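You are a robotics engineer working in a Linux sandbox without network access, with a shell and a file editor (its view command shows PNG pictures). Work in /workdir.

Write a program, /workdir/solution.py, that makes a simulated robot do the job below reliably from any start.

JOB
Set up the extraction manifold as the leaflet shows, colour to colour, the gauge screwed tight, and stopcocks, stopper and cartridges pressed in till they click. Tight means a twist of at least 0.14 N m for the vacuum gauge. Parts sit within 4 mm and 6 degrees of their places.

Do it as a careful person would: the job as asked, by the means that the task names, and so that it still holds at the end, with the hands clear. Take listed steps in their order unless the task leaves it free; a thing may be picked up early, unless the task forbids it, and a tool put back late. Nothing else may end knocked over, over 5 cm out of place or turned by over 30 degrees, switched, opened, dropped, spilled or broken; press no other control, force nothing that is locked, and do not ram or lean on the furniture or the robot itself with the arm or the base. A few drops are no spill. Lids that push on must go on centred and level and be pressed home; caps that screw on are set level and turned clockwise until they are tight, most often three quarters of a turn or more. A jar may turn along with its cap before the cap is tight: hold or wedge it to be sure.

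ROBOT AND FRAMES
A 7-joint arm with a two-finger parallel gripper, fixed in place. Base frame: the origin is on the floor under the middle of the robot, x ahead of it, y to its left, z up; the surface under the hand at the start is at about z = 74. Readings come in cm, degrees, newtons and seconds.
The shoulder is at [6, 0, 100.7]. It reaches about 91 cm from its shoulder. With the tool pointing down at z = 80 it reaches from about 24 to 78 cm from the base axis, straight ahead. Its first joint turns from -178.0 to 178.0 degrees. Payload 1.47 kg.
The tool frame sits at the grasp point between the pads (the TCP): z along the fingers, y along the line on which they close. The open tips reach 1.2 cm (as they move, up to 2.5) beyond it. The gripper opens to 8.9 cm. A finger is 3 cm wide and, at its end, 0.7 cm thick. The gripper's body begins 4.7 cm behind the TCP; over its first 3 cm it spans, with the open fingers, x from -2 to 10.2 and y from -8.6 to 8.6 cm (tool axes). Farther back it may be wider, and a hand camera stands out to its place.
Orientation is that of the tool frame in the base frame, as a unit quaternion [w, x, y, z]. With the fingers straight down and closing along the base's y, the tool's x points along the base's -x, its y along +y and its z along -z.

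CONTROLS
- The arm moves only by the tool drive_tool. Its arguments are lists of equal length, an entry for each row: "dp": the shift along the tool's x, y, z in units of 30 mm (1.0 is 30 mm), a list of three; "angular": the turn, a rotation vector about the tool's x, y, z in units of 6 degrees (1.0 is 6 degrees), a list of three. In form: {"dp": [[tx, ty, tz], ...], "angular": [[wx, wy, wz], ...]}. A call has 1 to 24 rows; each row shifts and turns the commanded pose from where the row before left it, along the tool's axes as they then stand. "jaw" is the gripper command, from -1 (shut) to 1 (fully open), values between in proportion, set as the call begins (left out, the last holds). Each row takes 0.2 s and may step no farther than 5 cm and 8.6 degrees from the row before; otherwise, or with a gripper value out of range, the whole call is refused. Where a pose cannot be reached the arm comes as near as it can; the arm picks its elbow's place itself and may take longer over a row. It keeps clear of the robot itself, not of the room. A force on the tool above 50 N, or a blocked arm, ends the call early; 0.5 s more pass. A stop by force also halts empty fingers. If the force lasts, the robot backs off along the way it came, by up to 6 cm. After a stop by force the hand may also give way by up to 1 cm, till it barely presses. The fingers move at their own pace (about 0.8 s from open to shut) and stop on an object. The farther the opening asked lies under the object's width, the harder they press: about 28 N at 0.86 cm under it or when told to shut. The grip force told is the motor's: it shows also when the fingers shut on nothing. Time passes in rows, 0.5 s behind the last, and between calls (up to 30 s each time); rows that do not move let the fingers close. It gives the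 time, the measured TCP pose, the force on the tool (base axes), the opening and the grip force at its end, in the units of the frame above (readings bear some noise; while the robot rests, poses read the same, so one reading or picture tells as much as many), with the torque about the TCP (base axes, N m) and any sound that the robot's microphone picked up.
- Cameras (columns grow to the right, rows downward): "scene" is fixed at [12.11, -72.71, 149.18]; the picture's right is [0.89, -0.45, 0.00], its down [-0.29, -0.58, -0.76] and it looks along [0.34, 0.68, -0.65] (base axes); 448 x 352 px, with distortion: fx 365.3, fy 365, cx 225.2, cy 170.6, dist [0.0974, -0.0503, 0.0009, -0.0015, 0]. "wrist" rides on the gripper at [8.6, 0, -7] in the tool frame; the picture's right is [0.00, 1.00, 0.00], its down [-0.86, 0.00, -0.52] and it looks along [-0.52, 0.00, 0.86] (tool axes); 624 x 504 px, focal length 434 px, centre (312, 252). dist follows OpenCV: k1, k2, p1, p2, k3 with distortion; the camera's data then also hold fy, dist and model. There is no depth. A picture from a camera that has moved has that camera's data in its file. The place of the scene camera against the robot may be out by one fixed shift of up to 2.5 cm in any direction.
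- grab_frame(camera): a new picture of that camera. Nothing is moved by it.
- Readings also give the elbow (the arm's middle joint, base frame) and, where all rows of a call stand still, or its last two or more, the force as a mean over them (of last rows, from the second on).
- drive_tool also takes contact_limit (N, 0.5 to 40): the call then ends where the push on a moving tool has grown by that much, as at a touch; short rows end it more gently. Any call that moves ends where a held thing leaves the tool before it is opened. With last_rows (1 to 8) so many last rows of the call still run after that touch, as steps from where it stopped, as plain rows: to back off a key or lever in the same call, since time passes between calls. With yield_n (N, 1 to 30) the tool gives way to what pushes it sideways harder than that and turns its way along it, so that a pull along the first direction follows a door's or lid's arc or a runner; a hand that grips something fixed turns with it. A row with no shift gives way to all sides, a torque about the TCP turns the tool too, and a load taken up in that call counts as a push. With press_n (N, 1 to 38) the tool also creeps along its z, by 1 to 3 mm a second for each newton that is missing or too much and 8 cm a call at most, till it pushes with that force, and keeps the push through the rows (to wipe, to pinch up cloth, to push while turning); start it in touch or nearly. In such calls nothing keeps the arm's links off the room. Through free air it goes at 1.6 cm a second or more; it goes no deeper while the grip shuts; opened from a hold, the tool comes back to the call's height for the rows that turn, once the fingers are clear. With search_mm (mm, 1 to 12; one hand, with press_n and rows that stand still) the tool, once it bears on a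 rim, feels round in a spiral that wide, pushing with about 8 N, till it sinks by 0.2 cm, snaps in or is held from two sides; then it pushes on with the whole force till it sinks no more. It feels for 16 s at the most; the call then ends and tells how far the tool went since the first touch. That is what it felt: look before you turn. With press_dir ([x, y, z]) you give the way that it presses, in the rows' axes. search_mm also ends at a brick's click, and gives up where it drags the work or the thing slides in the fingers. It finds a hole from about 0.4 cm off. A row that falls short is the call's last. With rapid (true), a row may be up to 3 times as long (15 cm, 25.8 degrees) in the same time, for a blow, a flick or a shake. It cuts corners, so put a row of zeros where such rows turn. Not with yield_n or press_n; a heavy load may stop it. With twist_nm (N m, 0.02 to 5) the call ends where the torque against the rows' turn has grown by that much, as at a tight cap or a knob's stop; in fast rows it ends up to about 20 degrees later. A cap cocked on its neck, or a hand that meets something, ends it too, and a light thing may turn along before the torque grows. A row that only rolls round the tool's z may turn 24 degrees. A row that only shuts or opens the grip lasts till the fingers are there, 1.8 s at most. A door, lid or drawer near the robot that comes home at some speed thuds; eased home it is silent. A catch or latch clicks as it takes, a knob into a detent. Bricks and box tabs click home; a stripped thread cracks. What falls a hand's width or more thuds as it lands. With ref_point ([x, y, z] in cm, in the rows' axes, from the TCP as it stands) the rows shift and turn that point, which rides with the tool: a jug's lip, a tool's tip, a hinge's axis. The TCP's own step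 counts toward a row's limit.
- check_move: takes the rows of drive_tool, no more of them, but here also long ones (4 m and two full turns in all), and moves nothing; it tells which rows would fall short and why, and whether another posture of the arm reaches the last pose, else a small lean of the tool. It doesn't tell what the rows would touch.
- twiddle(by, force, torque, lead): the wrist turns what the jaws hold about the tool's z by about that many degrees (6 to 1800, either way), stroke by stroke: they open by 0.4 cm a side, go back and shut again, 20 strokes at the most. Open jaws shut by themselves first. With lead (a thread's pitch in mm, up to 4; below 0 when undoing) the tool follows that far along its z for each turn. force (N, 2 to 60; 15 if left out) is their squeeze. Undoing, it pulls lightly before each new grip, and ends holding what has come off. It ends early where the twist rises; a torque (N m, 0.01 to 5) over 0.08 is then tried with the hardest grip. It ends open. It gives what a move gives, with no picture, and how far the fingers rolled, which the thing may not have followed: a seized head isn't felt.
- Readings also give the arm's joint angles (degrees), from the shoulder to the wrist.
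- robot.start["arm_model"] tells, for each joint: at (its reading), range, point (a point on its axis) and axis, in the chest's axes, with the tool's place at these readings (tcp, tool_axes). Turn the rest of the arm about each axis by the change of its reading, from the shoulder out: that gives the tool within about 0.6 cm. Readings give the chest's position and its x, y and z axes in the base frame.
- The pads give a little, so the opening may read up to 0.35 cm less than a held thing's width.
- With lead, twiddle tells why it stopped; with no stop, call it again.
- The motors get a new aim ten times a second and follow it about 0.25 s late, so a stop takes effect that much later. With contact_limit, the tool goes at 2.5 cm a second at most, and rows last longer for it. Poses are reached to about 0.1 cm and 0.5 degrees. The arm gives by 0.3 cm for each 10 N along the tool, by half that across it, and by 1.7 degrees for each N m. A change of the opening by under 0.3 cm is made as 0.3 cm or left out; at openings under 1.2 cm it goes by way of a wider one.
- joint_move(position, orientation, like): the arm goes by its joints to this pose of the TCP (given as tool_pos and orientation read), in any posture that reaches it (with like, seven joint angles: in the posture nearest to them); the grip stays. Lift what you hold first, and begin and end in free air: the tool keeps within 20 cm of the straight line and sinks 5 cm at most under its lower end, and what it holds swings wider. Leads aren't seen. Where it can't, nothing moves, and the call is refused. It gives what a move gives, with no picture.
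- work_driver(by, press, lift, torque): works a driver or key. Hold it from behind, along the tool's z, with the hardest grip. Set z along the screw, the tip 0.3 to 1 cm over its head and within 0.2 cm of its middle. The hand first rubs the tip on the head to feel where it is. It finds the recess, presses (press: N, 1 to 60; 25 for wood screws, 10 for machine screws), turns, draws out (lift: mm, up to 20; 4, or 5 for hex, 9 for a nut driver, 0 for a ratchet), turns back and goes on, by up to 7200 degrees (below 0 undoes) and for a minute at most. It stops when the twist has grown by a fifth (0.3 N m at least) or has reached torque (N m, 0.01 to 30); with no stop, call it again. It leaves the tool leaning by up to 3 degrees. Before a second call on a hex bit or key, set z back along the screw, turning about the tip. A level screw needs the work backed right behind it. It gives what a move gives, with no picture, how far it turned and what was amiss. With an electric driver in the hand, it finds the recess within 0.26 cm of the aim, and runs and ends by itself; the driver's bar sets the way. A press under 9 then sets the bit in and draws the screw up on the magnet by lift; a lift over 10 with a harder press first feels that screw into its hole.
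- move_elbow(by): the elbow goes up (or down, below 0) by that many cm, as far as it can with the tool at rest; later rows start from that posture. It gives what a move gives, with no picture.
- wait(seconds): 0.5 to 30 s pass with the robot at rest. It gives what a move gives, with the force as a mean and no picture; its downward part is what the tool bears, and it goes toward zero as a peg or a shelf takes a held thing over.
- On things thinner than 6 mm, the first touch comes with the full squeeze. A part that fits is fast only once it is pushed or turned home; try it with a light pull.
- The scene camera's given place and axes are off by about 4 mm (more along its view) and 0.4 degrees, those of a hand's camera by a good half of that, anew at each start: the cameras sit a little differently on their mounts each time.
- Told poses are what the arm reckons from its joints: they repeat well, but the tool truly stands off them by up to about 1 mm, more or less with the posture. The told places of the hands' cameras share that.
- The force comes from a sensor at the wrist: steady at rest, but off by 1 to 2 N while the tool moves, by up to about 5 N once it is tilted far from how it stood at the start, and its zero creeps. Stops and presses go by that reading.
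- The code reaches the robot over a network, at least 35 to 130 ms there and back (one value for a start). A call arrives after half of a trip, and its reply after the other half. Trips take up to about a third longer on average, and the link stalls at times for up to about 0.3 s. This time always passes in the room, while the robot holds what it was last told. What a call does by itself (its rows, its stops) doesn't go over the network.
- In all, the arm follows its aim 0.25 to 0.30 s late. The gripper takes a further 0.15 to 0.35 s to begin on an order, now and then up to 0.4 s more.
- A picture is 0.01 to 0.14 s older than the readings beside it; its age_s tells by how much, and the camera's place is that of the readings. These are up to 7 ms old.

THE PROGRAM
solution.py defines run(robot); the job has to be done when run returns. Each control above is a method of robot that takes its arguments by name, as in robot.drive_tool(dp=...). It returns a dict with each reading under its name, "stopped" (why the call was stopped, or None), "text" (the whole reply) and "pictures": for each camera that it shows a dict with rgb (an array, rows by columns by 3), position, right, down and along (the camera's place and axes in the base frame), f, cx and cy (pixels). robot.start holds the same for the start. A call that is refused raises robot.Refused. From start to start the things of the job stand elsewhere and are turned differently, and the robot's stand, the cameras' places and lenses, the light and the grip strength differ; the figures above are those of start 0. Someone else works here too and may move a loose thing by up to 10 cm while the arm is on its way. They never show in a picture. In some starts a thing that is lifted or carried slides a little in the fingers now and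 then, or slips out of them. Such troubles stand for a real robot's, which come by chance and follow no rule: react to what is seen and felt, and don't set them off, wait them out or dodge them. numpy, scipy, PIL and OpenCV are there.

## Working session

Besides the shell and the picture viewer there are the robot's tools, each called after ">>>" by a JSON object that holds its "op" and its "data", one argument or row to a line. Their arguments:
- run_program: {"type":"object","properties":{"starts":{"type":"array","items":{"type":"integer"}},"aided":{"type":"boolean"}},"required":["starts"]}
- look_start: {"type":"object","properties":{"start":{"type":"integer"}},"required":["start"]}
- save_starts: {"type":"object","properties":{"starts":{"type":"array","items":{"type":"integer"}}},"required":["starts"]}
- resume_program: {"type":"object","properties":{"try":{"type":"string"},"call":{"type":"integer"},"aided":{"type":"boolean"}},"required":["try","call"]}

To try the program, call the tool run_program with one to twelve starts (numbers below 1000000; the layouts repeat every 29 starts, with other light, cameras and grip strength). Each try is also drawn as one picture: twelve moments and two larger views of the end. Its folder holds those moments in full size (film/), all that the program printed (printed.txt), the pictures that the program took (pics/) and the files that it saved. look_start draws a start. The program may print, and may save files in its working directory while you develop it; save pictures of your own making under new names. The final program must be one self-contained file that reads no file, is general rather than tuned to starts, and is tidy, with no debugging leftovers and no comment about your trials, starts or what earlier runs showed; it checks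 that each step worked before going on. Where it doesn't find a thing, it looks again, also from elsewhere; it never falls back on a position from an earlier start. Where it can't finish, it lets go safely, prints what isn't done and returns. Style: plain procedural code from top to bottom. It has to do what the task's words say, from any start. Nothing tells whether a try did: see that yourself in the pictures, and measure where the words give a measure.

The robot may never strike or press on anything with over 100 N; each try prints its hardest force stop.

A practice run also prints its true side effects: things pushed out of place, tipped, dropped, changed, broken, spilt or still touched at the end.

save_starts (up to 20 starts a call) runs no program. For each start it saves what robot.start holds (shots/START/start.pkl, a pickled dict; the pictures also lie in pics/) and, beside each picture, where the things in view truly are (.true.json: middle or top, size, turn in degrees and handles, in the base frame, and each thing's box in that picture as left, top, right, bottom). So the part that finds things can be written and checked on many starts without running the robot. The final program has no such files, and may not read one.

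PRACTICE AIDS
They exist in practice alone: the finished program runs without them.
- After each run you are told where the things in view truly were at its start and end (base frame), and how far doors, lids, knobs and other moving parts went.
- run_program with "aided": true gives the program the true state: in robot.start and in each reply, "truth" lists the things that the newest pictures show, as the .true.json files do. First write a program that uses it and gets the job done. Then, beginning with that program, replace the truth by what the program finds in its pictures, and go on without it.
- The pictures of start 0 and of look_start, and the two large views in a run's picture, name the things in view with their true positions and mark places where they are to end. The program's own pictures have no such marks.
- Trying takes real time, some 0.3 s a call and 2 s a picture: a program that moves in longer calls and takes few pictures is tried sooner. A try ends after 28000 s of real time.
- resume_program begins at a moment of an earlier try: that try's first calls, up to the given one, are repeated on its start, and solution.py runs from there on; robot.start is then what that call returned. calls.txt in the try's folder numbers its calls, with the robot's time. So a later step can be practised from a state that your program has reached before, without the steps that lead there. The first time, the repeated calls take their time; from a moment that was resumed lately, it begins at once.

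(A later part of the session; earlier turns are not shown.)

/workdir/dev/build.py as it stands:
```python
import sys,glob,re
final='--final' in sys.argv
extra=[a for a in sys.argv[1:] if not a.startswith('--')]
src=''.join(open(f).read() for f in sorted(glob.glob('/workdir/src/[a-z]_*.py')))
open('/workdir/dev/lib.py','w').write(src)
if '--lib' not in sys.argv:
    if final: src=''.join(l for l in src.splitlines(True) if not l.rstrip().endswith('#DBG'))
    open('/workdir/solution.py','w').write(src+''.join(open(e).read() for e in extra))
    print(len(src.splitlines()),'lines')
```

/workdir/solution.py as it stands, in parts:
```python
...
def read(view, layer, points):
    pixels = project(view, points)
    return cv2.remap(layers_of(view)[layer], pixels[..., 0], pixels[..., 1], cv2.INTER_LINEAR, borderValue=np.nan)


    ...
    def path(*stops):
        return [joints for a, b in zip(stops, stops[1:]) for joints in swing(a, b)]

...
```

```bash
cd /workdir && python dev/build.py --final && python - <<'EOF'
import ast,builtins,importlib.util,symtable
src=open('/workdir/solution.py').read()
spec=importlib.util.spec_from_file_location('s','/workdir/solution.py'); m=importlib.util.module_from_spec(spec); spec.loader.exec_module(m)
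def walk(t):
    for s in t.get_symbols():
        if s.is_global() and s.is_referenced() and not hasattr(m,s.get_name()) and not hasattr(builtins,s.get_name()): print('UNDEFINED',t.get_name(),s.get_name())
    for c in t.get_children(): walk(c)
walk(symtable.symtable(src,'s','exec'))
print('run defs',sum(isinstance(n,ast.FunctionDef) and n.name=='run' for n in ast.parse(src).body),'long lines',sum(len(l)>120 for l in src.splitlines()))
EOF
grep -n -i -E "DBG|note\(|pickle|open\(|truth|aided|trial" solution.py; cmp solution.py src_044/solution_final.txt && echo same; diff src_042/solution_final.txt solution.py | grep -c '^[<>]'; diff src_042/solution_final.txt solution.py | cut -c1-130 | head -110
python - <<'EOF'
import glob,os,cv2,numpy as np
ims=[]
fs=sorted(glob.glob('/workdir/runs/042_start156/film/*.png'))
w=sorted(glob.glob('/workdir/runs/042_start153/pics/*wrist.png'),key=lambda f:int(os.path.basename(f).split('_')[0]))
for f in [w[-4],w[-2]]:
    im=cv2.resize(cv2.imread(f),(420,340)); cv2.putText(im,'153 '+os.path.basename(f),(3,16),0,.5,(0,0,255),2); ims.append(im)
w=sorted(glob.glob('/workdir/runs/042_start156/pics/*wrist.png'),key=lambda f:int(os.path.basename(f).split('_')[0]))
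for n in (500,900,1020,1060,1100,1140,1180):
    f=min(w,key=lambda f:abs(int(os.path.basename(f).split('_')[0])-n))
    im=cv2.resize(cv2.imread(f),(420,340)); cv2.putText(im,'156 '+os.path.basename(f),(3,16),0,.5,(0,0,255),2); ims.append(im)
cv2.imwrite('/workdir/v/last.png',np.vstack([np.hstack(ims[i:i+3]) for i in range(0,9,3)]))
EOF
```

```text
2141 lines
UNDEFINED top i
UNDEFINED top kind
UNDEFINED top colour
run defs 1 long lines 0
same
65
195a196
> PROPPED = (2.85, 35.5)    # the same for a gauge that rests on its rim and on its stem's tip
273c274
< def laid(kind):
---
> def laid(kind, propped=False):
275c276,285
<     return shift(Z * LYING[kind][0]) @ turn(Y, LYING[kind][1]) @ frame(ACROSS)
---
>     height, dip = PROPPED if propped else LYING[kind]
>     return shift(Z * height) @ turn(Y, dip) @ frame(ACROSS)
> 
> 
> def is_propped(kind, pose):
>     return kind == "gauge" and lying(pose) and pose[2, 2] > 0.3
> 
> 
> def on_its_dial(kind, pose):
>     return kind == "gauge" and not lying(pose) and pose[2, 2] < 0
295c305,308
<         own, heights = laid(kind) @ turn(Z, heading((inverse(site(pose) @ laid(kind)) @ pose)[:3, 0])), floors()
---
>         own = laid(kind, is_propped(kind, pose))
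>         own, heights = own @ turn(Z, heading((inverse(site(pose) @ own) @ pose)[:3, 0])), floors()
>     if on_its_dial(kind, pose):
>         own, heights = turn(X, 180), [TABLE]
409c422,425
<     if kind == "gauge":
---
>     if kind == "gauge":    # upright, on its side, propped on its stem, or on its dial
>         slant = laid(kind, True)
>         dial, rim = (apply(slant, circle(0, 0, radius, 16)) for radius in (1.25, 2.02))
>         back = apply(slant, spots([-0.6, 0, 0.6], -2.0, [-1.3, -2.0]))
419c435,443
<                  laid(kind))]
---
>                  laid(kind)),
>                 (("white", 3.0, 12.0, slant[:3, 3], 0.4),
>                  [("light", dial, rim, 1.5), ("light", dial[:6], back, 2.0),
>                   ("light", *beside([1.8, 2.4], 1.5, 3.2, 3.0)[::-1], 1.2)],
>                  slant),
>                 (("yellow", 1.2, 5.0, (0, 0, 3.8), 0.4),
>                  [("yellow", circle(0, 3.6, 0.5)), ("yellow", circle(0, 2.65, 1.6), False),
>                   ("light", circle(0, 2.65, 3.2, 16), circle(0, 2.65, 1.6, 16), 1.3)],
>                  turn(X, 180))]
463c487
< def edges(name):
---
> def edges(name, upside_down=False):
486a511
>                 *[("ring", shift(-2.65 * Z) @ turn(X, 180), (2.05,), -LIGHT)] * int(upside_down),
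787c812
<     shape = edges(name)
---
>     shape = edges(name, on_its_dial(kind_of(name), prior))
1278c1303
<             if mark in ("gauge", "gauge stand") and not lying(pose):
---
>             if mark in ("gauge", "gauge stand") and not lying(pose) and not on_its_dial(mark, pose):
1510a1536,1539
>     if is_propped(kind, pose):
>         tips = -FROM_ABOVE[kind] * (inverse(site(pose)) @ pose)[:3, 2]
>         return [holding(tips - 1.6 * apply(turn(Y, -pitch), X), hand(0, pitch), 2 * radius, less / 5, True)
>                 for less in (0, 15, 30, 45) for pitch in [90 - PROPPED[1] - less]]
1984a2014,2029
> def turn_over(name):
>     """Take the gauge that stands on its dial with the hand leaning one way, and lay it down leaning the other."""
>     hold = rank(surroundings(name), THINGS[name], [holding(1.05 * way(angle) + 0.4 * Z, hand(angle, -32),
>                                                            2 * PARTS[name][0], 0, False)
>                                                    for angle in range(0, 360, 15)], 0)[0]
>     if hold["cost"] == np.inf:
>         raise RuntimeError(f"there is no way to turn the {name} over")
>     grasp(name, hold)
>     rise(4)
>     sides = [shift(THINGS[name][:3, 3]) @ turn(tool_pose()[:3, 1], angle) @ frame(THINGS[name][:3, :3])
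>              for angle in (-90, 90)]
>     side = min(sides, key=lambda pose: (pose @ inverse(STATE["grip"]))[2, 2])
>     STATE["rest"] = at_rest(name, shift(Z * (TABLE - side[2, 3])) @ side)
>     put_back(name)
> 
> 
2026c2071,2073
<     if is_home(name) and kind_of(name) in ("stopper", "cartridge"):
---
>     if on_its_dial(name, THINGS[name]):
>         turn_over(name)
>     elif is_home(name) and kind_of(name) in ("stopper", "cartridge"):
```

View /workdir/v/last.png

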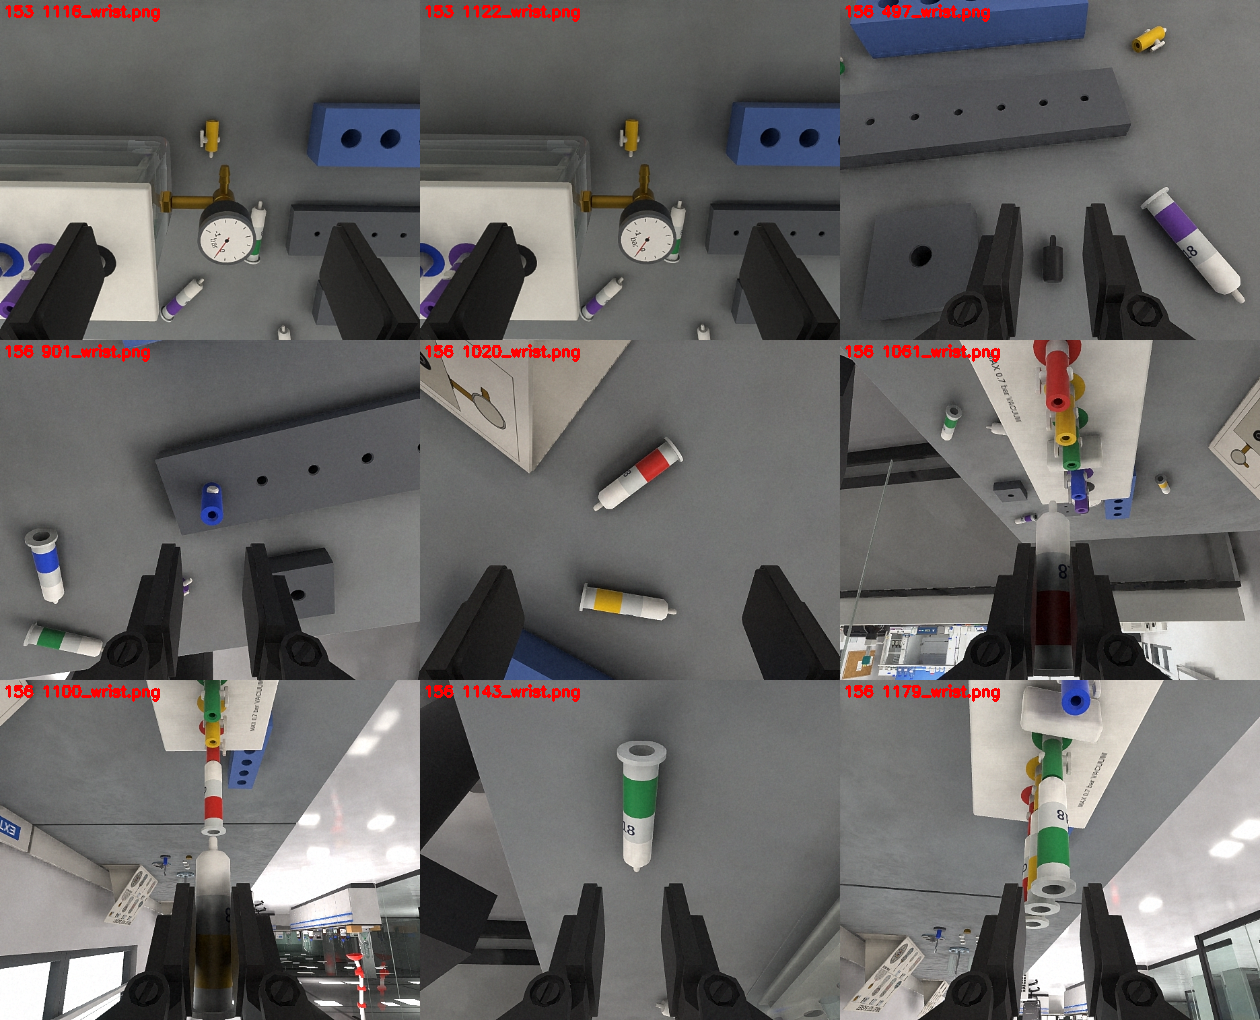

